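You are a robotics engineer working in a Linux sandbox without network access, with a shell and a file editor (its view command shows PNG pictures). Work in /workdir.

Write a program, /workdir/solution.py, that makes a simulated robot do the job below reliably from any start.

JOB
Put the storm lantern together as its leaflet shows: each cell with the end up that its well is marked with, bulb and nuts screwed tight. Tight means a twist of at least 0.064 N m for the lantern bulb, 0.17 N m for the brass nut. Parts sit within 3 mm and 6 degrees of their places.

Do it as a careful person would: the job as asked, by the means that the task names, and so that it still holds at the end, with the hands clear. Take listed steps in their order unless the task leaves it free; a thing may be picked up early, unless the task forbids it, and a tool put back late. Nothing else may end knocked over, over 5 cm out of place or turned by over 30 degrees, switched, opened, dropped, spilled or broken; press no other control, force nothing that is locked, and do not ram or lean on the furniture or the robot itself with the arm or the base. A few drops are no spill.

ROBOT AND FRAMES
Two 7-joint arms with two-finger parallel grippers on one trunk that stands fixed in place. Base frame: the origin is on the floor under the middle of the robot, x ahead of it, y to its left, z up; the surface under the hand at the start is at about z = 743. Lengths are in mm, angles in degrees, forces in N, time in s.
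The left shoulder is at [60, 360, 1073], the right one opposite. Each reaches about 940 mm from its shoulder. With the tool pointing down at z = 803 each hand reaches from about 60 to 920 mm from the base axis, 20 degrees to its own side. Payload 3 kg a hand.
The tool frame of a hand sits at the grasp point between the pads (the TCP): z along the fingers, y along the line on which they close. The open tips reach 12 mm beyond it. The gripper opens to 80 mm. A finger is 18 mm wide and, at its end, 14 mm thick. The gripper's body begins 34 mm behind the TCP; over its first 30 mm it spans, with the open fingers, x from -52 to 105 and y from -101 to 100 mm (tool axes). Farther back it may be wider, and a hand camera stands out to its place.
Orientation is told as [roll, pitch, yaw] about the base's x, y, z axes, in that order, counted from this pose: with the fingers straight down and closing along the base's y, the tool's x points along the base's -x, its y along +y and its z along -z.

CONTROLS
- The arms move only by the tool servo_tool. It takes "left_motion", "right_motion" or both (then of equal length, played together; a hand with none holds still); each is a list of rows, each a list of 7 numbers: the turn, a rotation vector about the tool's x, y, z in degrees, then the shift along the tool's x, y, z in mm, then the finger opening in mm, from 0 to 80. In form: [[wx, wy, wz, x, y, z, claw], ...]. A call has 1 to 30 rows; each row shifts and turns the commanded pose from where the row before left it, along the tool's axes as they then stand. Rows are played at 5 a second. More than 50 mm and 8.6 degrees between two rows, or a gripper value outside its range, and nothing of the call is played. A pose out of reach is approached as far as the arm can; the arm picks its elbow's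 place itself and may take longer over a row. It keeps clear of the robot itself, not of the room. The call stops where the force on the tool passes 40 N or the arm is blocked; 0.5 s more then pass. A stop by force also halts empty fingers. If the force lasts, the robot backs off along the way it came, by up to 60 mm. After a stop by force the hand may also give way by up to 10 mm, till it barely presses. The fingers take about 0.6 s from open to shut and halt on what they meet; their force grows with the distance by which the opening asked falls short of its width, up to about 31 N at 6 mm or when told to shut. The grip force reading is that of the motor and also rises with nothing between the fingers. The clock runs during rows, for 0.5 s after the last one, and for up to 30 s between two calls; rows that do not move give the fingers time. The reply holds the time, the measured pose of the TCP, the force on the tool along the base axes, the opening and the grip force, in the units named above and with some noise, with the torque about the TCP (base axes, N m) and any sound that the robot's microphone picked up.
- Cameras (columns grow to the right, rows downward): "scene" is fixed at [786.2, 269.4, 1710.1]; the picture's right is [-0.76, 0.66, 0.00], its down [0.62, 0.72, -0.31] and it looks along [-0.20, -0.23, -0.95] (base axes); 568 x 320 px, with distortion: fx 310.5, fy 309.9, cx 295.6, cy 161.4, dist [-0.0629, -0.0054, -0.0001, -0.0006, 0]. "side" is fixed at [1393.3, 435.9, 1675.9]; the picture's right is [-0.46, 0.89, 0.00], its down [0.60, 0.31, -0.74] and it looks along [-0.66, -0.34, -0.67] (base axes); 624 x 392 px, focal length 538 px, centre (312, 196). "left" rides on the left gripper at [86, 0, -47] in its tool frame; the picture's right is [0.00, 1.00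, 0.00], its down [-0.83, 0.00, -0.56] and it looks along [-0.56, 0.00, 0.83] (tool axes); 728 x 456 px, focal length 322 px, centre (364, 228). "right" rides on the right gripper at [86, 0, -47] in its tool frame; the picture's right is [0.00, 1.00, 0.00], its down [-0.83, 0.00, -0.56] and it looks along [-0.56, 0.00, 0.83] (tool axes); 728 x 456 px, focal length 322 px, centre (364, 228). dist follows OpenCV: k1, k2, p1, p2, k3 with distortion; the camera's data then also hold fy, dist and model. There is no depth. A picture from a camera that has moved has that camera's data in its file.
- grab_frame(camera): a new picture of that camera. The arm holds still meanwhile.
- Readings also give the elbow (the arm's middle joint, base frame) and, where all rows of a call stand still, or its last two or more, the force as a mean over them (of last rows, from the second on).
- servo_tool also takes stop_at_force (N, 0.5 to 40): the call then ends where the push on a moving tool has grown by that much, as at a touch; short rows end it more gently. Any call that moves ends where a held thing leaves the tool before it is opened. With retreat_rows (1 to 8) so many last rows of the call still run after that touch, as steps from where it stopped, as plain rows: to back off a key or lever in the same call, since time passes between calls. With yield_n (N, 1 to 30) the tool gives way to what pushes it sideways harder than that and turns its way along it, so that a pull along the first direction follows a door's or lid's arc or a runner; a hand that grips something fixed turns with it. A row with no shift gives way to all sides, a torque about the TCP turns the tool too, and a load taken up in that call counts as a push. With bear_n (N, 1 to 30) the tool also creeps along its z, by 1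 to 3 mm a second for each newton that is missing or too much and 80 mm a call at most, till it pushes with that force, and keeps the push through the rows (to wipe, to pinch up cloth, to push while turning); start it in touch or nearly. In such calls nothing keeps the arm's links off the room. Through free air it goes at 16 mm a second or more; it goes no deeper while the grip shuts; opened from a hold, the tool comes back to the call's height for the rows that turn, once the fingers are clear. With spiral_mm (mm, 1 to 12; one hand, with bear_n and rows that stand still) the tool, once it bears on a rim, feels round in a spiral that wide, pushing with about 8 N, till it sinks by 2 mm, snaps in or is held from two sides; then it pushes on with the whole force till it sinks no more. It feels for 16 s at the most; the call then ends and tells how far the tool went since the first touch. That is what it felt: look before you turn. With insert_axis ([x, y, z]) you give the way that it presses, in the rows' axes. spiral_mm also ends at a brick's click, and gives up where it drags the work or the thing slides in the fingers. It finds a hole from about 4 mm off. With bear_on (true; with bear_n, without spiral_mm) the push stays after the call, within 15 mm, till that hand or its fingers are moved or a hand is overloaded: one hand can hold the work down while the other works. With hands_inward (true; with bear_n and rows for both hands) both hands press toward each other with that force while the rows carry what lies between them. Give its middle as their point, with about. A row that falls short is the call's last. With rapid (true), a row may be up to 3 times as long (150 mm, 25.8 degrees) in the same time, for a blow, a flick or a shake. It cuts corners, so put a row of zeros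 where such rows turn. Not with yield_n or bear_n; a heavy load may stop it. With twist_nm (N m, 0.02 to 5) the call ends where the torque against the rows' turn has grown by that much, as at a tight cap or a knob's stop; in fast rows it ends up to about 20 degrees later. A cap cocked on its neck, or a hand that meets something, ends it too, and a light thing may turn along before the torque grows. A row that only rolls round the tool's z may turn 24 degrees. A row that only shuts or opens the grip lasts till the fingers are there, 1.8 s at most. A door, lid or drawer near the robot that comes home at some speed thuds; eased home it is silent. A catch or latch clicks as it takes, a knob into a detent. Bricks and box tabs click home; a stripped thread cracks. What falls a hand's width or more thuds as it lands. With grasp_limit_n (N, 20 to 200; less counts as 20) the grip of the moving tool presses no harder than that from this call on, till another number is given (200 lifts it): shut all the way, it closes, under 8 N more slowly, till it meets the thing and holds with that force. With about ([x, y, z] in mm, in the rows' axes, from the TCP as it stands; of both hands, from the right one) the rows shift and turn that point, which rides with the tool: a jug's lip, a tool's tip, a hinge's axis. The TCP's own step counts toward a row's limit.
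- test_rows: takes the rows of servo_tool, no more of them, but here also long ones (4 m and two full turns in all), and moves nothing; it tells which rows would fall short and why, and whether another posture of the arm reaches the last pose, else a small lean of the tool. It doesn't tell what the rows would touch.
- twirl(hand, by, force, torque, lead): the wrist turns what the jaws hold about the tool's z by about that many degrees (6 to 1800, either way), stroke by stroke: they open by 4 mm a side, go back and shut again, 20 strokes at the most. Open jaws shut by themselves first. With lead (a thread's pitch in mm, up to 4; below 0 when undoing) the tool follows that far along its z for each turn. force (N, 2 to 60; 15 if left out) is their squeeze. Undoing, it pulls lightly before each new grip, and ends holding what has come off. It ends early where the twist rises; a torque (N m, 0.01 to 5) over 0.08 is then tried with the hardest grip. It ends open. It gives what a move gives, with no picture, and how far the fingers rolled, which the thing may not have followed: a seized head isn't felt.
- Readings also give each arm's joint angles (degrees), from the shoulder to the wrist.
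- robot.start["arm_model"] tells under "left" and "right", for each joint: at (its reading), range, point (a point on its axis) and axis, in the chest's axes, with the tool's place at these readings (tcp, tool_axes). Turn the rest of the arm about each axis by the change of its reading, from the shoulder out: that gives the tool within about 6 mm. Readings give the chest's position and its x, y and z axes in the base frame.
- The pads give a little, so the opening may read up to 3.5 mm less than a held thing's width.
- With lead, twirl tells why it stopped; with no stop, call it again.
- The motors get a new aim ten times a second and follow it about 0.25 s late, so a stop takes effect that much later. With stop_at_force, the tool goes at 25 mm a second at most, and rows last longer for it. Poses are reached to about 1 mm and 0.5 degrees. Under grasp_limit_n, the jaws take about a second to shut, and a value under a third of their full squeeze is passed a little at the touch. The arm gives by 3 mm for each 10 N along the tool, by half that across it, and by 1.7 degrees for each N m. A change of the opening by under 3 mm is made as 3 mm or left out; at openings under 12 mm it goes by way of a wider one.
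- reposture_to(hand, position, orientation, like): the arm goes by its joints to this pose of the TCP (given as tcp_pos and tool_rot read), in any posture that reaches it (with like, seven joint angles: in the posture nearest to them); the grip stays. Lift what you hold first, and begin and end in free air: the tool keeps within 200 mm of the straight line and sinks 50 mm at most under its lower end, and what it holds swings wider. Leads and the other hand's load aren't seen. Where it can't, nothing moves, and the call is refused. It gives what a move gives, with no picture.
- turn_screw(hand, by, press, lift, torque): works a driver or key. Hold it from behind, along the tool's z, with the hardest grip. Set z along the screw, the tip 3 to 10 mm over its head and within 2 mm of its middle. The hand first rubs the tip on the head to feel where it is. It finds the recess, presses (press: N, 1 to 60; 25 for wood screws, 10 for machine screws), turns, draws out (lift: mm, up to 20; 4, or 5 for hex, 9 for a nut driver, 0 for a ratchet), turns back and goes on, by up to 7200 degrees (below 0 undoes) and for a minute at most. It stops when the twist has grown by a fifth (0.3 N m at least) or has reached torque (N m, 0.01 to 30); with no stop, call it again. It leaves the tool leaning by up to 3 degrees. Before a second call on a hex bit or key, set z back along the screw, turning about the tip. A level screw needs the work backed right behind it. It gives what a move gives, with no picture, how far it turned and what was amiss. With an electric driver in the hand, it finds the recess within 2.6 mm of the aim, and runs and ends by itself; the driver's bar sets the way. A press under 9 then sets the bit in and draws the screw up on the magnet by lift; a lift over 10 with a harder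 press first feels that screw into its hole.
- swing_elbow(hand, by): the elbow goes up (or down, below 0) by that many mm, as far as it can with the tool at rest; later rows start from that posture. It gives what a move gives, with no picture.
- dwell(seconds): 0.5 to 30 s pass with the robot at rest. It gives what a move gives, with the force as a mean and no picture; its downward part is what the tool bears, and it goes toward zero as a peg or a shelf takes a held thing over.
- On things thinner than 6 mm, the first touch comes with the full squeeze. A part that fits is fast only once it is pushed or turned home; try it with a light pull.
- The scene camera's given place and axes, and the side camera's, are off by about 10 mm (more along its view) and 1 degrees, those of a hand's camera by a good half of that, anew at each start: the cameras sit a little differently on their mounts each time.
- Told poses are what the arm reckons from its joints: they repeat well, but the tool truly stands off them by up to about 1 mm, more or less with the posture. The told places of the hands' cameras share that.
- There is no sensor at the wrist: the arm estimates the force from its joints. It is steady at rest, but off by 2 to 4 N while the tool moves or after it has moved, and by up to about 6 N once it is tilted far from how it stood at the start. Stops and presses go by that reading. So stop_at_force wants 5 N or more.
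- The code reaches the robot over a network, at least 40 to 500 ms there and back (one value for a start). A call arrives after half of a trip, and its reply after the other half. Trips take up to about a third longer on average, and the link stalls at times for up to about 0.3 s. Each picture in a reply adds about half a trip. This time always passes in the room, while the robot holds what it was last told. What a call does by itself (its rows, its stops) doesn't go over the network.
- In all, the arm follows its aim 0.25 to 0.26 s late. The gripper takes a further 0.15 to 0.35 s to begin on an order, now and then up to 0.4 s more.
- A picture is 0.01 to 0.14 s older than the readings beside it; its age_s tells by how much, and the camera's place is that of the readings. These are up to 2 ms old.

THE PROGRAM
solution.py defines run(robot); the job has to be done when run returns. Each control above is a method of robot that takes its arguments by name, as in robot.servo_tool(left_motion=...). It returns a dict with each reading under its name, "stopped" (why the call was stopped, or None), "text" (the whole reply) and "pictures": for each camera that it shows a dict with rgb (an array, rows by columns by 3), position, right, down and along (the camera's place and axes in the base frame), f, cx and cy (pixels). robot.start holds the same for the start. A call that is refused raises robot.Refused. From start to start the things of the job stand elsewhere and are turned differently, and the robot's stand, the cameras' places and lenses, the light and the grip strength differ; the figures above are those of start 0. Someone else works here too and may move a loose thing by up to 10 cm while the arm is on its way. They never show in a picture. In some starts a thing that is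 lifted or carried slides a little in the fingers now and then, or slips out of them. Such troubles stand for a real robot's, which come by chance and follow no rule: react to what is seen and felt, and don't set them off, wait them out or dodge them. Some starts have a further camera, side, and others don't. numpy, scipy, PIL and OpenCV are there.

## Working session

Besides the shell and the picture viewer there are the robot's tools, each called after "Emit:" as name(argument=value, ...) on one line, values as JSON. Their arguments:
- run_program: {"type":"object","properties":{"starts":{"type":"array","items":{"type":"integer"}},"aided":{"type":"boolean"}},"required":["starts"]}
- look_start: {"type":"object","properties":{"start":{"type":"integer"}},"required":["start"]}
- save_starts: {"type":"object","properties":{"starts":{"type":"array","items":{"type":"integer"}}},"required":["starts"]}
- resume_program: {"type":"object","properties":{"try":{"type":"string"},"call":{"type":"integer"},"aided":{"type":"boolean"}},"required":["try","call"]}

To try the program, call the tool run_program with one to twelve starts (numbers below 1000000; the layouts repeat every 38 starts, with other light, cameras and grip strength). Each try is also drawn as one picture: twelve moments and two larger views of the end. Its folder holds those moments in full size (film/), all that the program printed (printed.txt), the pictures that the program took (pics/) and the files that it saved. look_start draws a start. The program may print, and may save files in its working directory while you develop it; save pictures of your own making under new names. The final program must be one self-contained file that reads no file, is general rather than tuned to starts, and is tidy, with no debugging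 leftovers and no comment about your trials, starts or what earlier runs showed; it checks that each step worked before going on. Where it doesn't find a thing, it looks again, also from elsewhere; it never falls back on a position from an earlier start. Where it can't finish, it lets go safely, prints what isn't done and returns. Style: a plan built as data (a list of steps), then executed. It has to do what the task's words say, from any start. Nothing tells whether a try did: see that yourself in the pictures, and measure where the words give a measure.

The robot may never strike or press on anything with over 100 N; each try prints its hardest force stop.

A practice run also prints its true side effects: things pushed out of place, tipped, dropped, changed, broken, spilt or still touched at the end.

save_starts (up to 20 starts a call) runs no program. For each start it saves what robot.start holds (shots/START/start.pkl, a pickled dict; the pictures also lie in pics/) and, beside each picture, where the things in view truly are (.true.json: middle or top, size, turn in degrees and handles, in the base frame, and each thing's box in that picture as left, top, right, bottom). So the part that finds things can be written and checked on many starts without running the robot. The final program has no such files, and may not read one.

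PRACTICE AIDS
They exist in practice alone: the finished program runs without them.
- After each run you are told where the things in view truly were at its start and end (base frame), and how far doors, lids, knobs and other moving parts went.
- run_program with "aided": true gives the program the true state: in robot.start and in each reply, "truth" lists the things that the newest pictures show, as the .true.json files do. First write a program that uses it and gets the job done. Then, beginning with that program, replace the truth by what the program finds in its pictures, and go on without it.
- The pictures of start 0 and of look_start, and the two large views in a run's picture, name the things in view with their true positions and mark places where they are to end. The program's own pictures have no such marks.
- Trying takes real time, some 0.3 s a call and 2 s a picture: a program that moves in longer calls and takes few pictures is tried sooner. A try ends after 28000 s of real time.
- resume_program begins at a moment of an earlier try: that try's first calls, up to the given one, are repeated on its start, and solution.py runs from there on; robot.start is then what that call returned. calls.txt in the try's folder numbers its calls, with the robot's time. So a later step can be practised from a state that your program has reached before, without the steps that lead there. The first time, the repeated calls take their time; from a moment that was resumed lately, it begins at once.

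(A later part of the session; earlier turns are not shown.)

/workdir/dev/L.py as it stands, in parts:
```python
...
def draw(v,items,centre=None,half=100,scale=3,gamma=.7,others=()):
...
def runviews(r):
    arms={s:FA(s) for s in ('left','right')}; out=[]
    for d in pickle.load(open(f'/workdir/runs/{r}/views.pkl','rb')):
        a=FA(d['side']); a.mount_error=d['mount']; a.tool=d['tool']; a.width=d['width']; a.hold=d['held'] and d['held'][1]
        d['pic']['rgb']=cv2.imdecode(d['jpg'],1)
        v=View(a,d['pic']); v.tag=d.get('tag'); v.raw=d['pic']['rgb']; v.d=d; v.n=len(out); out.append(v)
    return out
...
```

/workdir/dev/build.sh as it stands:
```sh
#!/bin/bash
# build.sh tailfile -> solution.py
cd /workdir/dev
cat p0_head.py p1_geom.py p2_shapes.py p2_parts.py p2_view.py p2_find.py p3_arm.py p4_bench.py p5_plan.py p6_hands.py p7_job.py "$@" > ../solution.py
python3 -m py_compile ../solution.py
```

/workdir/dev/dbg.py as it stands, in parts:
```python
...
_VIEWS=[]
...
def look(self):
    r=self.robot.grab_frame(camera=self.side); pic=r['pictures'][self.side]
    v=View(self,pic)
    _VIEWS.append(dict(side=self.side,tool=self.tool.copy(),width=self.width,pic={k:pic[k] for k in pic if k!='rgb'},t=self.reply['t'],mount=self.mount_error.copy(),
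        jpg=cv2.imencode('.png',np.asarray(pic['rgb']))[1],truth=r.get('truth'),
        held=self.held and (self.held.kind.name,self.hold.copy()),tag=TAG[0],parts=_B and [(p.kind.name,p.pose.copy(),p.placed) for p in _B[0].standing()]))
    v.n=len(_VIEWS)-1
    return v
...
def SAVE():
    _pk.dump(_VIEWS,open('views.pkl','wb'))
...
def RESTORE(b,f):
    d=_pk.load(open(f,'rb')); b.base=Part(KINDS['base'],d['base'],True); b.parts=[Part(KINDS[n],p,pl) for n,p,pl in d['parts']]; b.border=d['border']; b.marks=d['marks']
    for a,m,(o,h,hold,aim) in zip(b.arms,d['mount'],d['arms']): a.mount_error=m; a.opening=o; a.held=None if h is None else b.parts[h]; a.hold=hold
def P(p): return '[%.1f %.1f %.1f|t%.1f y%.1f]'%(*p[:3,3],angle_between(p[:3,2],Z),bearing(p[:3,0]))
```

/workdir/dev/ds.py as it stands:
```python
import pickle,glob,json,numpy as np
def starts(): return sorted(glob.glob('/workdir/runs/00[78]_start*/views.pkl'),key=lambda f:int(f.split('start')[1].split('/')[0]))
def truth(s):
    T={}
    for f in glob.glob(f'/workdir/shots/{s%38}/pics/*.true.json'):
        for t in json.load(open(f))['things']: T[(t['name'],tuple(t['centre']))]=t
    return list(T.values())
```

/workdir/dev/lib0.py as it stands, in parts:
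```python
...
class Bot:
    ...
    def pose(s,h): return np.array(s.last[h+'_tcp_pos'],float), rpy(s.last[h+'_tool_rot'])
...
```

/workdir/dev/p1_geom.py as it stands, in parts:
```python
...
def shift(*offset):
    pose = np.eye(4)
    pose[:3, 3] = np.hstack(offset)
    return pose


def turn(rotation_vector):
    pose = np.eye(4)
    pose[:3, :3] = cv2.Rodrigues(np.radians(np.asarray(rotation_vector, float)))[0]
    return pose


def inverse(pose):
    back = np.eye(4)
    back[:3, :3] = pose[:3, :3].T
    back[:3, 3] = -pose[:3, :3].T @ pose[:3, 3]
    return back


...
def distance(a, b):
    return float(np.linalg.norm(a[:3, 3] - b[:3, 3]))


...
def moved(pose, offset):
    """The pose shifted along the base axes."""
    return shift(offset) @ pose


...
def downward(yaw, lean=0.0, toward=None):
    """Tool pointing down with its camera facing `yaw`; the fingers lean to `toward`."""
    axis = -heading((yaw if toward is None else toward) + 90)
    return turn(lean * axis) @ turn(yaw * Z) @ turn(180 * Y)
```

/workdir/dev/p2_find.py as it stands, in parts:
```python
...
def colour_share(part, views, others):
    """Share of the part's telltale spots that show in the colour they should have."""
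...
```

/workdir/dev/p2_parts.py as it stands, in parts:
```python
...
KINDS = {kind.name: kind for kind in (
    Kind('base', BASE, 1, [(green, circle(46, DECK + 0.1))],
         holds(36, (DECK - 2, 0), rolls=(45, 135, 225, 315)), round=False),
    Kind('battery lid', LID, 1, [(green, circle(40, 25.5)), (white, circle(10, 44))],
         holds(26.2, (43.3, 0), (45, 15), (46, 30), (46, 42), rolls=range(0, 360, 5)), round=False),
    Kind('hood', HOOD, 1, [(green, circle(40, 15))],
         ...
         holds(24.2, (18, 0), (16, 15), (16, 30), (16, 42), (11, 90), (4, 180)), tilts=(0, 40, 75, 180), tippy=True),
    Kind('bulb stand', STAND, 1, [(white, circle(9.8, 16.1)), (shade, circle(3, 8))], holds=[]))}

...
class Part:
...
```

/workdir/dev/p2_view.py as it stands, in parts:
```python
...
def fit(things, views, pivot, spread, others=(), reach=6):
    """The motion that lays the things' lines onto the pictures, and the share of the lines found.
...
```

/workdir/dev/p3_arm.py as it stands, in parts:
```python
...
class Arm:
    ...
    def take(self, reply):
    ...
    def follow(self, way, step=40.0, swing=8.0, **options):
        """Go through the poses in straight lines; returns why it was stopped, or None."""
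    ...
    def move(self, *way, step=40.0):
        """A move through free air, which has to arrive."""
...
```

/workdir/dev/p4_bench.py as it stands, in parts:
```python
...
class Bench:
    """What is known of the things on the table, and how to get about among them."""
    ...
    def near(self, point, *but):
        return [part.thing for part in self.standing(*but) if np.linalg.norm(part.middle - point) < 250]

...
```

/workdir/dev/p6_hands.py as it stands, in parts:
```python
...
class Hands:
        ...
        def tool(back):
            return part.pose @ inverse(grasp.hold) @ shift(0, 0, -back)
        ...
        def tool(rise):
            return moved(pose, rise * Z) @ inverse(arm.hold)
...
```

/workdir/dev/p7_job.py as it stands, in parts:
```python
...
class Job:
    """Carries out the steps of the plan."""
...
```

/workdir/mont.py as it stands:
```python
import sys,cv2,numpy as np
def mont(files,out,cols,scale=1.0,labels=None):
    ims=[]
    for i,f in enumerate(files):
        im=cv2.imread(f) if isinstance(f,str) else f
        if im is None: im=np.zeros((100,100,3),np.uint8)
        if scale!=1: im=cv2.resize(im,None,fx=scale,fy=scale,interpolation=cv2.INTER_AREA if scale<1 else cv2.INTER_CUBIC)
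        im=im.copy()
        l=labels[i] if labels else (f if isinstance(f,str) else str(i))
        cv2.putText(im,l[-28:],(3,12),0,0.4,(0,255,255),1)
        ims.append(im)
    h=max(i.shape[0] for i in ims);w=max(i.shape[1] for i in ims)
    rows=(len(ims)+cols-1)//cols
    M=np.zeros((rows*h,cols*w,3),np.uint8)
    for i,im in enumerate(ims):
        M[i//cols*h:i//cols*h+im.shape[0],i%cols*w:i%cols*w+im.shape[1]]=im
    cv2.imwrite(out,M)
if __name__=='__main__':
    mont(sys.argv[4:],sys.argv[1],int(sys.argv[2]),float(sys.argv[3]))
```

```bash
cd /workdir/dev; tail -2 ../runs/013_start0/calls.txt; sed -i 's/(shade, circle(3, 8))\], holds=\[\]))}/(shade, circle(3, 8))], holds=[], least_score=0.62))}/' p2_parts.py
cat > t3.py <<'E'
def run(robot):
    b=Bench(robot); _B.append(b)
    try:
        RESTORE(b,'/workdir/runs/013_start0/b0.pkl'); job=Job(b); h=job.hands
        a=b.arms[1]; a.aim=a.tool; p=a.held; p.pose=a.tool@a.hold
        B=b.base.pose
        def at(yaw,z): return B@shift(0,0,z)@downward(yaw-180)
        print(P(inverse(B)@at(125,135)),P(inverse(B)@a.tool))
        a.move(at(126,139)); a.move(at(180,139),at(232,139))
        print(a.follow([at(232,130)],step=1.2,stop_at_force=6),P(inverse(B)@a.tool),a.force,a.joints)
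        for k in range(10):
            t=a.reply['t']; r=robot.twirl(hand='right',by=104,lead=2.5,torque=0.075); a.take(r); a.aim=a.tool; a.held=None
            T=inverse(B)@a.tool
            print(k,'%.1f'%(r['t']-t),P(T),a.joints[6],r['stopped'],r['fingers rolled'],r['strokes'],a.force,a.torque,a.width)
            if k==0: print(r['text'][-500:])
            else: print(r['text'].split('strokes')[-1][3:300])
            a.opening=a.width
            a.move(at(180,T[2,3]),at(232,T[2,3]))
            v=a.look(); m,sc=fit([p.thing],[v],shift(p.middle),(3,3,0,1,1,3),b.near(p.middle,p),reach=8); p.pose=m@p.pose
            print('   seen',P(inverse(B)@p.pose),sc,[t['centre'][2] for t in _VIEWS[-1]['truth'] or [] if 'bulb' in t['name']])
            if r['stopped'] and 'twist' in r['stopped']: break
    except Exception: print(_tb.format_exc()[-700:])
    finally: SAVE()
E
./build.sh dbg.py t3.py
```

```text
292 485.4 s dwell
293 485.5 s grab_frame
```

Emit:
resume_program(try="013_start0", call=293, aided=true)

```text
start 0: the program ran to its end; ended at 614 s after 35 calls; force stops 0; side effects: none; picture: runs/014_start0/film.png
truly, at the start (base frame, mm): lantern base middle [562.0, -34.0, 829.0], turned -73.0 degrees; lantern cell middle [792.0, 155.0, 774.0], turned 101.0 degrees; lantern cell middle [731.0, 157.0, 774.0], turned 51.0 degrees; lantern cell middle [765.0, 93.0, 774.0], turned -156.0 degrees; lantern cell middle [745.0, -35.0, 774.0], turned 150.0 degrees; battery lid middle [733.0, -149.0, 765.0], turned -17.0 degrees; reflector cone middle [631.0, 104.0, 751.0], turned -74.0 degrees; lantern globe middle [339.0, 145.0, 781.0], turned 129.0 degrees; lantern hood middle [355.0, -87.0, 770.0], turned 63.0 degrees; lantern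 bulb middle [442.0, 67.0, 758.0], turned 10.0 degrees; brass nut middle [423.0, 129.0, 751.0], turned 75.0 degrees; brass nut middle [352.0, 65.0, 751.0], turned -94.0 degrees; storm lantern leaflet middle [525.0, -369.0, 873.0], turned 170.0 degrees; spinner crank middle [700.0, -564.0, 1028.0], turned to 0.0 degrees (shut 0.0, open 360.0)
truly, at the end (base frame, mm): lantern base middle [562.0, -33.0, 829.0], turned -60.0 degrees; battery lid middle [563.0, -33.0, 813.0], turned 120.0 degrees; reflector cone middle [563.0, -33.0, 825.0], turned 81.0 degrees; lantern globe middle [339.0, 145.0, 781.0], turned 129.0 degrees; lantern hood middle [355.0, -87.0, 770.0], turned 63.0 degrees; lantern bulb middle [563.0, -33.0, 850.0], turned -73.0 degrees; brass nut middle [423.0, 129.0, 751.0], turned 75.0 degrees; brass nut middle [352.0, 65.0, 751.0], turned -94.0 degrees; storm lantern leaflet middle [525.0, -369.0, 873.0], turned 170.0 degrees; largest tier middle [915.0, -123.0, 756.0], turned 180.0 degrees; large tier middle [907.0, 97.0, 756.0], turned 180.0 degrees; small tier middle [981.0, -7.0, 756.0], turned 180.0 degrees
truly, parts that move: spinner crank turns from 0 (shut) to 360 (open) degrees: 0 at the start, 0 to 0 on the way, 0 at the end
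[0.0 0.0 135.0|t180.0 y125.0] [0.1 0.0 135.8|t178.1 y125.6]
stopped in row 6 (right hand): the force on the tool changed by as much as was asked; the commanded pose now lies on the row's line, as far along as the tool got [-0.7 -0.9 137.3|t179.8 y-127.9] [ 1.1 -1.4  0.9] [  97.6   64.5  -77.   110.8   69.4   70.4 -165.7]
0 7.2 [-0.7 0.6 136.8|t179.8 y127.9] -53.4 None 104.0 2 [-0.1  0.3  0.4] [-0.06  0.17  0.1 ] 45.1
left_elbow: [-96.1, 293.1, 1351.8]
right_tcp_pos: [562.5, -34.8, 879.5]
right_tool_rot: [0.2, 0.4, 54.9]
right_contact_force: [-0.1, 0.3, 0.4]
right_mean force: [0.11, 0.17, 0.49]
right_wrist_torque: [-0.06, 0.17, 0.1]
right_grip_width: 45.1
right_finger_force: 0.0
right_joint angles: [89.8, 45.6, -62.3, 112.9, 50.5, 55.1, -53.4]
right_elbow: [134.2, -107.9, 1267.1]
chest position: [0.0, 0.1, 1073.1]
chest axes: [[1.0, 0.0, 0.0], [0.0, 1.0, 0.0], [0.0, 0.0, 1.0]]
fingers rolled: 104.0
strokes: 2
   seen [0.5 -1.0 87.5|t1.3 y-52.6] 0.7789345323319706 [858.0]
1 8.4 [0.4 -0.0 135.9|t179.8 y128.2] -38.4 None 104.0 2 [-0.5 -0.1  0. ] [0.03 0.06 0.13] 44.8

   seen [-0.1 -0.9 86.6|t2.1 y-52.6] 0.8089346086588839 [857.0]
2 8.4 [0.2 0.0 135.6|t179.8 y127.8] -28.7 None 104.0 2 [-2.1 -0.4  1. ] [ 0.06 -0.05  0.1 ] 44.8

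   seen [0.6 -0.7 85.9|t2.0 y-52.6] 0.801380678409343 [856.0]
3 8.4 [0.6 0.3 135.0|t179.8 y128.0] -23.3 None 104.0 2 [-0.1  1.2  0.5] [-0.18  0.14  0.2 ] 44.8

   seen [0.9 -1.1 84.8|t2.3 y-52.6] 0.7960276487496323 [855.0]
4 8.4 [-0.3 0.7 134.1|t179.8 y128.2] -20.1 None 104.0 2 [0.1 1.1 0. ] [-0.04  0.16  0.03] 44.6

   seen [0.5 -1.4 84.2|t2.9 y-52.6] 0.8458918603585849 [854.0]
5 8.4 [0.5 0.3 133.2|t179.7 y127.8] -17.8 None 104.0 2 [ 0.4 -0.5  0.4] [0.17 0.16 0.13] 44.6

   seen [0.2 -1.2 83.3|t2.7 y-52.6] 0.7968011257642231 [854.0]
6 8.2 [0.4 0.4 132.7|t179.8 y128.2] -17.4 None 104.0 2 [0.2 1.  0.7] [-0.06  0.16  0.16] 44.6

   seen [0.3 -1.6 82.6|t2.4 y-52.6] 0.8508672238130564 [853.0]
7 8.2 [0.2 0.1 131.9|t179.8 y128.0] -17.2 None 104.0 2 [0.4 0.1 2. ] [0.13 0.15 0.16] 44.6

   seen [-0.2 -0.6 81.8|t2.0 y-52.6] 0.8450670782235284 [852.0]
8 8.5 [0.4 0.3 131.4|t179.8 y127.9] -16.6 None 104.0 2 [-0.4  0.9  0.4] [-0.03  0.05  0.03] 44.6

   seen [0.1 -0.8 81.1|t2.4 y-52.6] 0.8135710722318374 [851.0]
9 8.6 [0.3 0.3 130.4|t179.9 y128.2] -16.6 None 104.0 2 [ 1.4  0.8 -0.2] [-0.07  0.21  0.03] 44.8

   seen [0.3 -2.0 79.9|t3.5 y-52.6] 0.8490639833195845 [850.0]
```

```bash
cd /workdir/dev; cat > /tmp/t10.py <<'E'
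exec(open('/workdir/dev/L.py').read())
V=runviews('014_start0')
for v in V: print(v.n,[(t['yaw'],t['centre']) for t in v.d['truth'] if t['name'] in('lantern base','lantern bulb')],[ (t['tilt']) for t in v.d['truth'] if 'bulb' in t['name']])
mont([V[k].raw[...,::-1] for k in (0,9)],'/tmp/a.png',2)
E
python3 /tmp/t10.py; grep -o "fingers rolled.*" ../runs/011_start0/printed.txt | tail -1 | cut -c1-50
```

```text
0 [(-60.0, [562.0, -33.0, 829.0]), (144.0, [563.0, -33.0, 858.0])] [0]
1 [(-60.0, [562.0, -33.0, 829.0]), (39.0, [563.0, -33.0, 857.0])] [0]
2 [(-60.0, [562.0, -33.0, 829.0]), (-65.0, [562.0, -33.0, 856.0])] [0]
3 [(-60.0, [562.0, -33.0, 829.0]), (-169.0, [562.0, -32.0, 855.0])] [0]
4 [(-60.0, [562.0, -33.0, 829.0]), (87.0, [563.0, -32.0, 854.0])] [0]
5 [(-60.0, [562.0, -33.0, 829.0]), (-17.0, [563.0, -33.0, 854.0])] [0]
6 [(-60.0, [562.0, -33.0, 829.0]), (-121.0, [563.0, -33.0, 853.0])] [0]
7 [(-60.0, [562.0, -33.0, 829.0]), (135.0, [562.0, -34.0, 852.0])] [0]
8 [(-60.0, [562.0, -33.0, 829.0]), (31.0, [563.0, -33.0, 851.0])] [0]
9 [(-60.0, [562.0, -33.0, 829.0]), (-73.0, [563.0, -33.0, 850.0])] [0]
fingers rolled', 'strokes', 'pictures']
```

View /workdir/runs/014_start0/film.png

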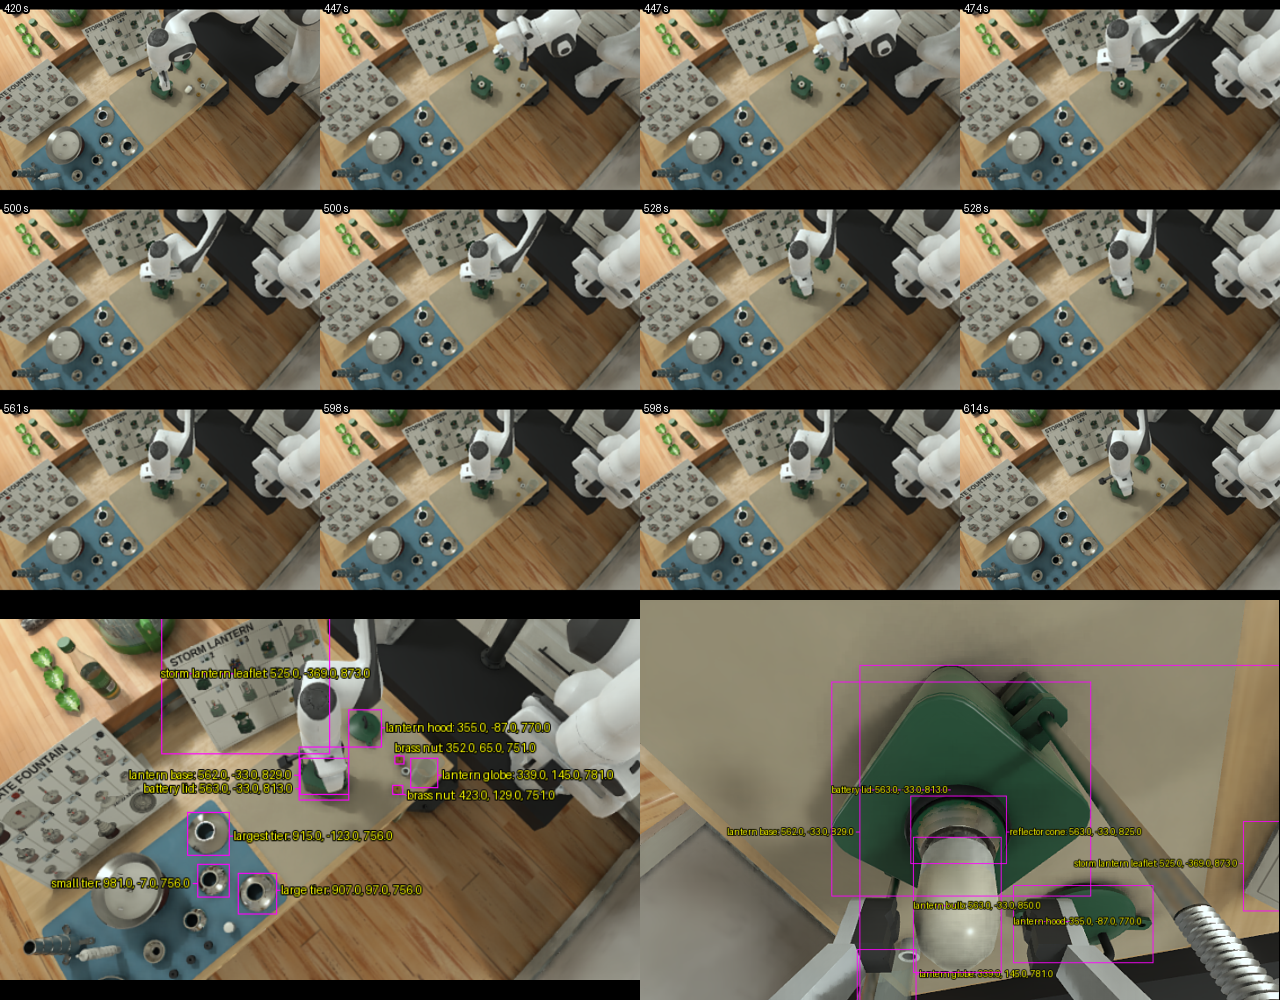

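```bash
cd /workdir/dev; tail -1 ../runs/014_start0/calls.txt
cat > t3.py <<'E'
def run(robot):
    b=Bench(robot); _B.append(b)
    try:
        RESTORE(b,'/workdir/runs/013_start0/b0.pkl'); job=Job(b); h=job.hands
        a=b.arms[1]; a.aim=a.tool; p=a.held; a.held=None; a.opening=a.width
        B=b.base.pose@turn(13*Z)
        def at(yaw,z): return B@shift(0,0,z)@downward(yaw-180)
        def tr():
            a.look(); return [(t['yaw'],t['centre'][2]) for t in _VIEWS[-1]['truth'] or [] if t['name'] in('lantern base','lantern bulb')]
        z=130.4
        for k,(y,by) in enumerate([(232,104),(225,90),(225,90),(225,90),(225,90),(225,90)]):
            a.move(at(180,z),at(y,z)); print('   before',tr())
            t=a.reply['t']; r=robot.twirl(hand='right',by=by,lead=2.9,torque=0.075); a.take(r); a.aim=a.tool
            T=inverse(B)@a.tool; z=T[2,3]
            print(k,'%.1f'%(r['t']-t),P(T),a.joints[6],r['stopped'],r['fingers rolled'],r['strokes'],a.force,a.torque,a.width,tr())
            a.opening=a.width
            print(r['text'].split('strokes')[-1][3:300])
    except Exception: print(_tb.format_exc()[-700:])
    finally: SAVE()
E
./build.sh dbg.py t3.py
```

```text
328 613.8 s grab_frame
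```

Emit:
resume_program(try="014_start0", call=328, aided=true)

```text
start 0: the program ran to its end; ended at 714 s after 25 calls; force stops 0; side effects: none; picture: runs/015_start0/film.png
truly, at the start (base frame, mm): lantern base middle [562.0, -34.0, 829.0], turned -73.0 degrees; lantern cell middle [792.0, 155.0, 774.0], turned 101.0 degrees; lantern cell middle [731.0, 157.0, 774.0], turned 51.0 degrees; lantern cell middle [765.0, 93.0, 774.0], turned -156.0 degrees; lantern cell middle [745.0, -35.0, 774.0], turned 150.0 degrees; battery lid middle [733.0, -149.0, 765.0], turned -17.0 degrees; reflector cone middle [631.0, 104.0, 751.0], turned -74.0 degrees; lantern globe middle [339.0, 145.0, 781.0], turned 129.0 degrees; lantern hood middle [355.0, -87.0, 770.0], turned 63.0 degrees; lantern bulb middle [442.0, 67.0, 758.0], turned 10.0 degrees; brass nut middle [423.0, 129.0, 751.0], turned 75.0 degrees; brass nut middle [352.0, 65.0, 751.0], turned -94.0 degrees; storm lantern leaflet middle [525.0, -369.0, 873.0], turned 170.0 degrees; spinner crank middle [700.0, -564.0, 1028.0], turned to 0.0 degrees (shut 0.0, open 360.0)
truly, at the end (base frame, mm): lantern base middle [562.0, -33.0, 829.0], turned -60.0 degrees; battery lid middle [563.0, -33.0, 813.0], turned 120.0 degrees; reflector cone middle [563.0, -33.0, 825.0], turned 82.0 degrees; lantern globe middle [339.0, 145.0, 781.0], turned 129.0 degrees; lantern hood middle [355.0, -87.0, 770.0], turned 63.0 degrees; lantern bulb middle [563.0, -33.0, 850.0], turned -113.0 degrees; brass nut middle [423.0, 129.0, 751.0], turned 75.0 degrees; brass nut middle [352.0, 65.0, 751.0], turned -94.0 degrees; storm lantern leaflet middle [525.0, -369.0, 873.0], turned 170.0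 degrees; largest tier middle [915.0, -123.0, 756.0], turned 180.0 degrees; large tier middle [907.0, 97.0, 756.0], turned 180.0 degrees; small tier middle [981.0, -7.0, 756.0], turned 180.0 degrees
truly, parts that move: spinner crank turns from 0 (shut) to 360 (open) degrees: 0 at the start, 0 to 0 on the way, 0 at the end
   before [(-60.0, 829.0), (-73.0, 850.0)]
0 13.8 [1.0 0.1 130.2|t179.8 y-157.5] -96.5 the twist at the wrist rose to the torque asked for 22.0 2 [-1.   0.6  1.4] [ 0.11  0.09 -0.05] 44.6 [(-60.0, 829.0), (-104.0, 850.0)]

stopped: the twist at the wrist rose to the torque asked for
   before [(-60.0, 829.0), (-104.0, 850.0)]
1 13.0 [0.1 -0.4 130.3|t179.8 y-136.1] -115.7 the twist at the wrist rose to the torque asked for 2.0 2 [-0.1  0.5  1.3] [-0.02 -0.01  0.09] 44.6 [(-60.0, 829.0), (-108.0, 850.0)]

stopped: the twist at the wrist rose to the torque asked for
   before [(-60.0, 829.0), (-108.0, 850.0)]
2 12.6 [0.5 -0.2 130.7|t179.7 y-136.4] -115.3 the twist at the wrist rose to the torque asked for 1.0 2 [ 0.  -0.2 -0.3] [0.02 0.09 0.18] 44.6 [(-60.0, 829.0), (-111.0, 850.0)]

stopped: the twist at the wrist rose to the torque asked for
   before [(-60.0, 829.0), (-111.0, 850.0)]
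3 13.0 [0.8 0.1 130.7|t179.9 y-140.2] -111.8 the twist at the wrist rose to the torque asked for 2.0 2 [ 0.4  0.3 -0.3] [ 0.02  0.32 -0.03] 44.6 [(-60.0, 829.0), (-113.0, 850.0)]

stopped: the twist at the wrist rose to the torque asked for
   before [(-60.0, 829.0), (-113.0, 850.0)]
4 13.0 [0.4 -0.2 130.5|t179.7 y-139.3] -112.6 the twist at the wrist rose to the torque asked for 2.0 2 [-0.5  1.4  0.1] [0.02 0.14 0.21] 44.6 [(-60.0, 829.0), (-113.0, 850.0)]

stopped: the twist at the wrist rose to the torque asked for
   before [(-60.0, 829.0), (-113.0, 850.0)]
5 13.1 [-0.3 -0.5 130.9|t179.9 y-137.8] -114.0 the twist at the wrist rose to the torque asked for 3.0 2 [-1.8 -0.5 -0.2] [ 0.08 -0.04  0.42] 44.6 [(-60.0, 829.0), (-113.0, 850.0)]

stopped: the twist at the wrist rose to the torque asked for
```

```bash
cd /workdir/dev; tail -1 ../runs/015_start0/calls.txt
cat > t3.py <<'E'
def run(robot):
    b=Bench(robot); _B.append(b)
    try:
        RESTORE(b,'/workdir/runs/013_start0/b0.pkl'); job=Job(b); h=job.hands
        a=b.arms[1]; a.aim=a.tool; p=a.held; a.held=None; a.opening=a.width
        B=b.base.pose@turn(13*Z)
        def at(yaw,z): return B@shift(0,0,z)@downward(yaw-180)
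        def tr():
            a.look(); return [(t['yaw'],t['centre'][2]) for t in _VIEWS[-1]['truth'] or [] if t['name'] in('lantern base','lantern bulb')]
        z=130.4
        for k,tq in enumerate([0.075,0.1,0.12,0.16,0.22,0.3]):
            a.move(at(200,z))
            t=a.reply['t']; r=robot.twirl(hand='right',by=60,lead=2.9,torque=tq); a.take(r); a.aim=a.tool
            T=inverse(B)@a.tool; z=T[2,3]
            print(tq,'%.1f'%(r['t']-t),P(T),r['stopped'],r['fingers rolled'],r['strokes'],a.width,tr(),[l for l in r['text'].split('\n') if 'sound' in l or 'heard' in l])
            a.opening=a.width
    except Exception: print(_tb.format_exc()[-700:])
    finally: SAVE()
E
./build.sh dbg.py t3.py
```

```text
353 713.6 s grab_frame
```

Emit:
resume_program(try="014_start0", call=328, aided=true)

```text
start 0: the program ran to its end; ended at 701 s after 18 calls; force stops 0; side effects: none; picture: runs/016_start0/film.png
truly, at the start (base frame, mm): lantern base middle [562.0, -34.0, 829.0], turned -73.0 degrees; lantern cell middle [792.0, 155.0, 774.0], turned 101.0 degrees; lantern cell middle [731.0, 157.0, 774.0], turned 51.0 degrees; lantern cell middle [765.0, 93.0, 774.0], turned -156.0 degrees; lantern cell middle [745.0, -35.0, 774.0], turned 150.0 degrees; battery lid middle [733.0, -149.0, 765.0], turned -17.0 degrees; reflector cone middle [631.0, 104.0, 751.0], turned -74.0 degrees; lantern globe middle [339.0, 145.0, 781.0], turned 129.0 degrees; lantern hood middle [355.0, -87.0, 770.0], turned 63.0 degrees; lantern bulb middle [442.0, 67.0, 758.0], turned 10.0 degrees; brass nut middle [423.0, 129.0, 751.0], turned 75.0 degrees; brass nut middle [352.0, 65.0, 751.0], turned -94.0 degrees; storm lantern leaflet middle [525.0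, -369.0, 873.0], turned 170.0 degrees; spinner crank middle [700.0, -564.0, 1028.0], turned to 0.0 degrees (shut 0.0, open 360.0)
truly, at the end (base frame, mm): lantern base middle [562.0, -33.0, 829.0], turned -60.0 degrees; battery lid middle [562.0, -33.0, 813.0], turned 120.0 degrees; reflector cone middle [562.0, -33.0, 825.0], turned 82.0 degrees; lantern globe middle [339.0, 145.0, 781.0], turned 129.0 degrees; lantern hood middle [355.0, -87.0, 770.0], turned 63.0 degrees; lantern bulb middle [562.0, -33.0, 850.0], turned -114.0 degrees; brass nut middle [423.0, 129.0, 751.0], turned 75.0 degrees; brass nut middle [352.0, 65.0, 751.0], turned -94.0 degrees; storm lantern leaflet middle [525.0, -369.0, 873.0], turned 170.0 degrees; largest tier middle [915.0, -123.0, 756.0], turned 180.0 degrees; large tier middle [907.0, 97.0, 756.0], turned 180.0 degrees; small tier middle [981.0, -7.0, 756.0], turned 180.0 degrees
truly, parts that move: spinner crank turns from 0 (shut) to 360 (open) degrees: 0 at the start, 0 to 0 on the way, 0 at the end
0.075 13.6 [0.7 0.2 130.3|t179.9 y170.7] the twist at the wrist rose to the torque asked for 22.0 2 44.6 [(-60.0, 829.0), (-105.0, 850.0)] []
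0.1 12.6 [0.1 -0.0 130.7|t179.8 y-167.4] the twist at the wrist rose to the torque asked for 2.0 2 44.6 [(-60.0, 829.0), (-112.0, 850.0)] []
0.12 12.6 [0.0 0.0 130.7|t179.7 y-167.7] the twist at the wrist rose to the torque asked for 3.0 2 44.6 [(-60.0, 829.0), (-112.0, 850.0)] []
0.16 13.1 [-0.0 -0.0 130.9|t179.8 y-170.5] the twist at the wrist rose to the torque asked for 2.0 2 44.6 [(-60.0, 829.0), (-114.0, 850.0)] []
0.22 12.7 [-0.1 -0.1 131.1|t179.9 y-169.2] the twist at the wrist rose to the torque asked for 2.0 2 44.6 [(-60.0, 829.0), (-112.0, 850.0)] []
0.3 12.9 [0.2 -0.2 131.4|t179.8 y-173.1] the twist at the wrist rose to the torque asked for 9.0 2 44.6 [(-60.0, 829.0), (-114.0, 850.0)] []
```

```bash
cd /workdir/dev; cat > t3.py <<'E'
def run(robot):
    b=Bench(robot); _B.append(b)
    try:
        RESTORE(b,'/workdir/runs/013_start0/b0.pkl'); job=Job(b); h=job.hands
        a=b.arms[1]; a.aim=a.tool; p=a.held; p.pose=a.tool@a.hold
        B=b.base.pose
        def at(yaw,z): return B@shift(0,0,z)@downward(yaw-180)
        def tr(s):
            a.look(); print(s,a.force,a.torque,[(t['yaw'],t['centre'][2],t['tilt']) for t in _VIEWS[-1]['truth'] or [] if t['name'] in('lantern base','lantern bulb','battery lid')])
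        tr('start')
        a.move(at(126,139)); tr('up'); a.move(at(180,139)); tr('180'); a.move(at(232,139)); tr('232')
        a.follow([at(232,130)],step=1.2,stop_at_force=6); tr('down')
        r=robot.twirl(hand='right',by=104,lead=2.5,torque=0.075); a.take(r); a.aim=a.tool; a.held=None; a.opening=a.width; tr('twirl')
        a.move(at(180,136.8),at(232,136.8)); tr('back')
    except Exception: print(_tb.format_exc()[-700:])
    finally: SAVE()
E
./build.sh dbg.py t3.py
```

```text
(no output)
```

Emit:
resume_program(try="013_start0", call=293, aided=true)

```text
start 0: the program ran to its end; ended at 523 s after 15 calls; force stops 0; side effects: none; picture: runs/017_start0/film.png
truly, at the start (base frame, mm): lantern base middle [562.0, -34.0, 829.0], turned -73.0 degrees; lantern cell middle [792.0, 155.0, 774.0], turned 101.0 degrees; lantern cell middle [731.0, 157.0, 774.0], turned 51.0 degrees; lantern cell middle [765.0, 93.0, 774.0], turned -156.0 degrees; lantern cell middle [745.0, -35.0, 774.0], turned 150.0 degrees; battery lid middle [733.0, -149.0, 765.0], turned -17.0 degrees; reflector cone middle [631.0, 104.0, 751.0], turned -74.0 degrees; lantern globe middle [339.0, 145.0, 781.0], turned 129.0 degrees; lantern hood middle [355.0, -87.0, 770.0], turned 63.0 degrees; lantern bulb middle [442.0, 67.0, 758.0], turned 10.0 degrees; brass nut middle [423.0, 129.0, 751.0], turned 75.0 degrees; brass nut middle [352.0, 65.0, 751.0], turned -94.0 degrees; storm lantern leaflet middle [525.0, -369.0, 873.0], turned 170.0 degrees; spinner crank middle [700.0, -564.0, 1028.0], turned to 0.0 degrees (shut 0.0, open 360.0)
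truly, at the end (base frame, mm): lantern base middle [563.0, -33.0, 829.0], turned -53.0 degrees; battery lid middle [563.0, -34.0, 813.0], turned 127.0 degrees; reflector cone middle [562.0, -34.0, 825.0], turned 89.0 degrees; lantern globe middle [339.0, 145.0, 781.0], turned 129.0 degrees; lantern hood middle [355.0, -87.0, 770.0], turned 63.0 degrees; lantern bulb middle [563.0, -34.0, 858.0], turned 151.0 degrees; brass nut middle [423.0, 129.0, 751.0], turned 75.0 degrees; brass nut middle [352.0, 65.0, 751.0], turned -94.0 degrees; storm lantern leaflet middle [525.0, -369.0, 873.0], turned 170.0 degrees; largest tier middle [915.0, -123.0, 756.0], turned 180.0 degrees; large tier middle [907.0, 97.0, 756.0], turned 180.0 degrees; small tier middle [981.0, -7.0, 756.0], turned 180.0 degrees
truly, parts that move: spinner crank turns from 0 (shut) to 360 (open) degrees: 0 at the start, 0 to 0 on the way, 0 at the end
start [0.4 0.4 1.4] [-0.14  0.14  0.18] [(-73.0, 829.0, 0), (107.0, 813.0, 0), (-128.0, 858.0, 0)]
up [-0.4  1.3  1.4] [ 0.09 -0.1   0.22] [(-73.0, 829.0, 0), (107.0, 816.0, 0), (-128.0, 861.0, 0)]
180 [-1.7 -1.2  0. ] [ 0.05  0.41 -0.36] [(-61.0, 829.0, 0), (120.0, 816.0, 1), (-113.0, 861.0, 1)]
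232 [-1.   1.9 -1.3] [-0.06 -0.08 -0.24] [(-52.0, 829.0, 0), (129.0, 816.0, 1), (-103.0, 862.0, 1)]
down [-1.1  1.1  0.5] [ 0.02 -0.06 -0.15] [(-52.0, 829.0, 0), (129.0, 814.0, 1), (-103.0, 859.0, 1)]
twirl [-1.5  0.1  0.9] [ 0.15 -0.05  0.02] [(-53.0, 829.0, 0), (127.0, 813.0, 0), (151.0, 858.0, 0)]
back [0.2 0.4 1.1] [-0.06  0.19  0.18] [(-53.0, 829.0, 0), (127.0, 813.0, 0), (151.0, 858.0, 0)]
```

```bash
cd /workdir/dev; cat > /tmp/t10.py <<'E'
exec(open('/workdir/dev/L.py').read())
V=runviews('010_start0'); ims=[]
for n in (25,31,41,51,58,64):
    v=V[n]; parts=[Part(KINDS[a],p,pl) for a,p,pl in v.d['parts']]
    prev=[(a,p) for a,p,pl in V[n-1].d['parts'] if pl]
    new=[p for p in parts if p.placed and not any(a==p.kind.name and distance(q,p.pose)<2 for a,q in prev)][0]
    if new.kind.name=='cell': new.pose=moved(new.pose,-1.5*Z)
    others=[p.thing for p in parts if p.placed and p is not new]
    firm=[p for p in parts if p.placed and not p.kind.round and p is not new]
    m,s0=fit([p.thing for p in firm],[v],parts[0].pose,(.15,.15,2,3,3,1),[p.thing for p in parts if p.placed and p not in firm],reach=8)
    for p in parts: p.pose=m@p.pose
    others=[p.thing for p in parts if p.placed and p is not new]
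    o=[]
    for dz in (0,3,-3,-7):
        st=moved(new.pose,dz*Z)
        m,sc=fit([(new.kind.shape,st)],[v],shift(st[:3,3]),(1,1,0.5,.3,.3,4),others,reach=11)
        o.append('%s %.2f'%((m@st-new.pose)[:3,3],sc))
    print(n,new.kind.name,'%.2f'%s0,o,colour_share(new,[v],others))
    ims.append(draw(v,[new.thing],half=90,scale=2,others=others))
mont(ims,'/tmp/a.png',3)
E
python3 /tmp/t10.py
```

```text
25 cell 0.86 ['[ 0.02 -0.01  1.09] 0.94', '[0.02 0.   1.2 ] 0.94', '[ 0.02 -0.01  1.01] 0.94', '[ 0.02 -0.02  0.86] 0.94'] 0.8947368421052632
31 cell 0.75 ['[-0.01 -0.22  0.89] 0.78', '[-0.02 -0.23  1.12] 0.79', '[ 0.   -0.21  0.71] 0.79', '[ 0.02 -0.2   0.35] 0.78'] 1.0
41 cell 0.73 ['[ 0.08  0.39 -5.22] 0.49', '[0.15 0.46 0.25] 0.72', '[ 0.11  0.39 -5.37] 0.50', '[ 0.14  0.36 -5.55] 0.49'] 0.5
51 cell 0.67 ['[-0.05 -0.32  0.57] 0.69', '[-0.03 -0.34  0.68] 0.70', '[-0.07 -0.29  0.42] 0.71', '[-0.07 -0.22 -5.76] 0.53'] 0.8333333333333334
58 battery lid 0.68 ['[-0.   -0.1  -0.16] 0.71', '[-0.   -0.1  -0.15] 0.71', '[ 0.01 -0.1  -0.18] 0.71', '[ 0.01 -0.11 -0.19] 0.71'] 1.0
64 reflector cone 0.74 ['[-0.1  -0.17  1.11] 0.75', '[-0.08 -0.17  1.16] 0.75', '[-0.05 -0.1  -5.45] 0.49', '[-0.08 -0.12 -5.77] 0.48'] 0.3333333333333333
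```

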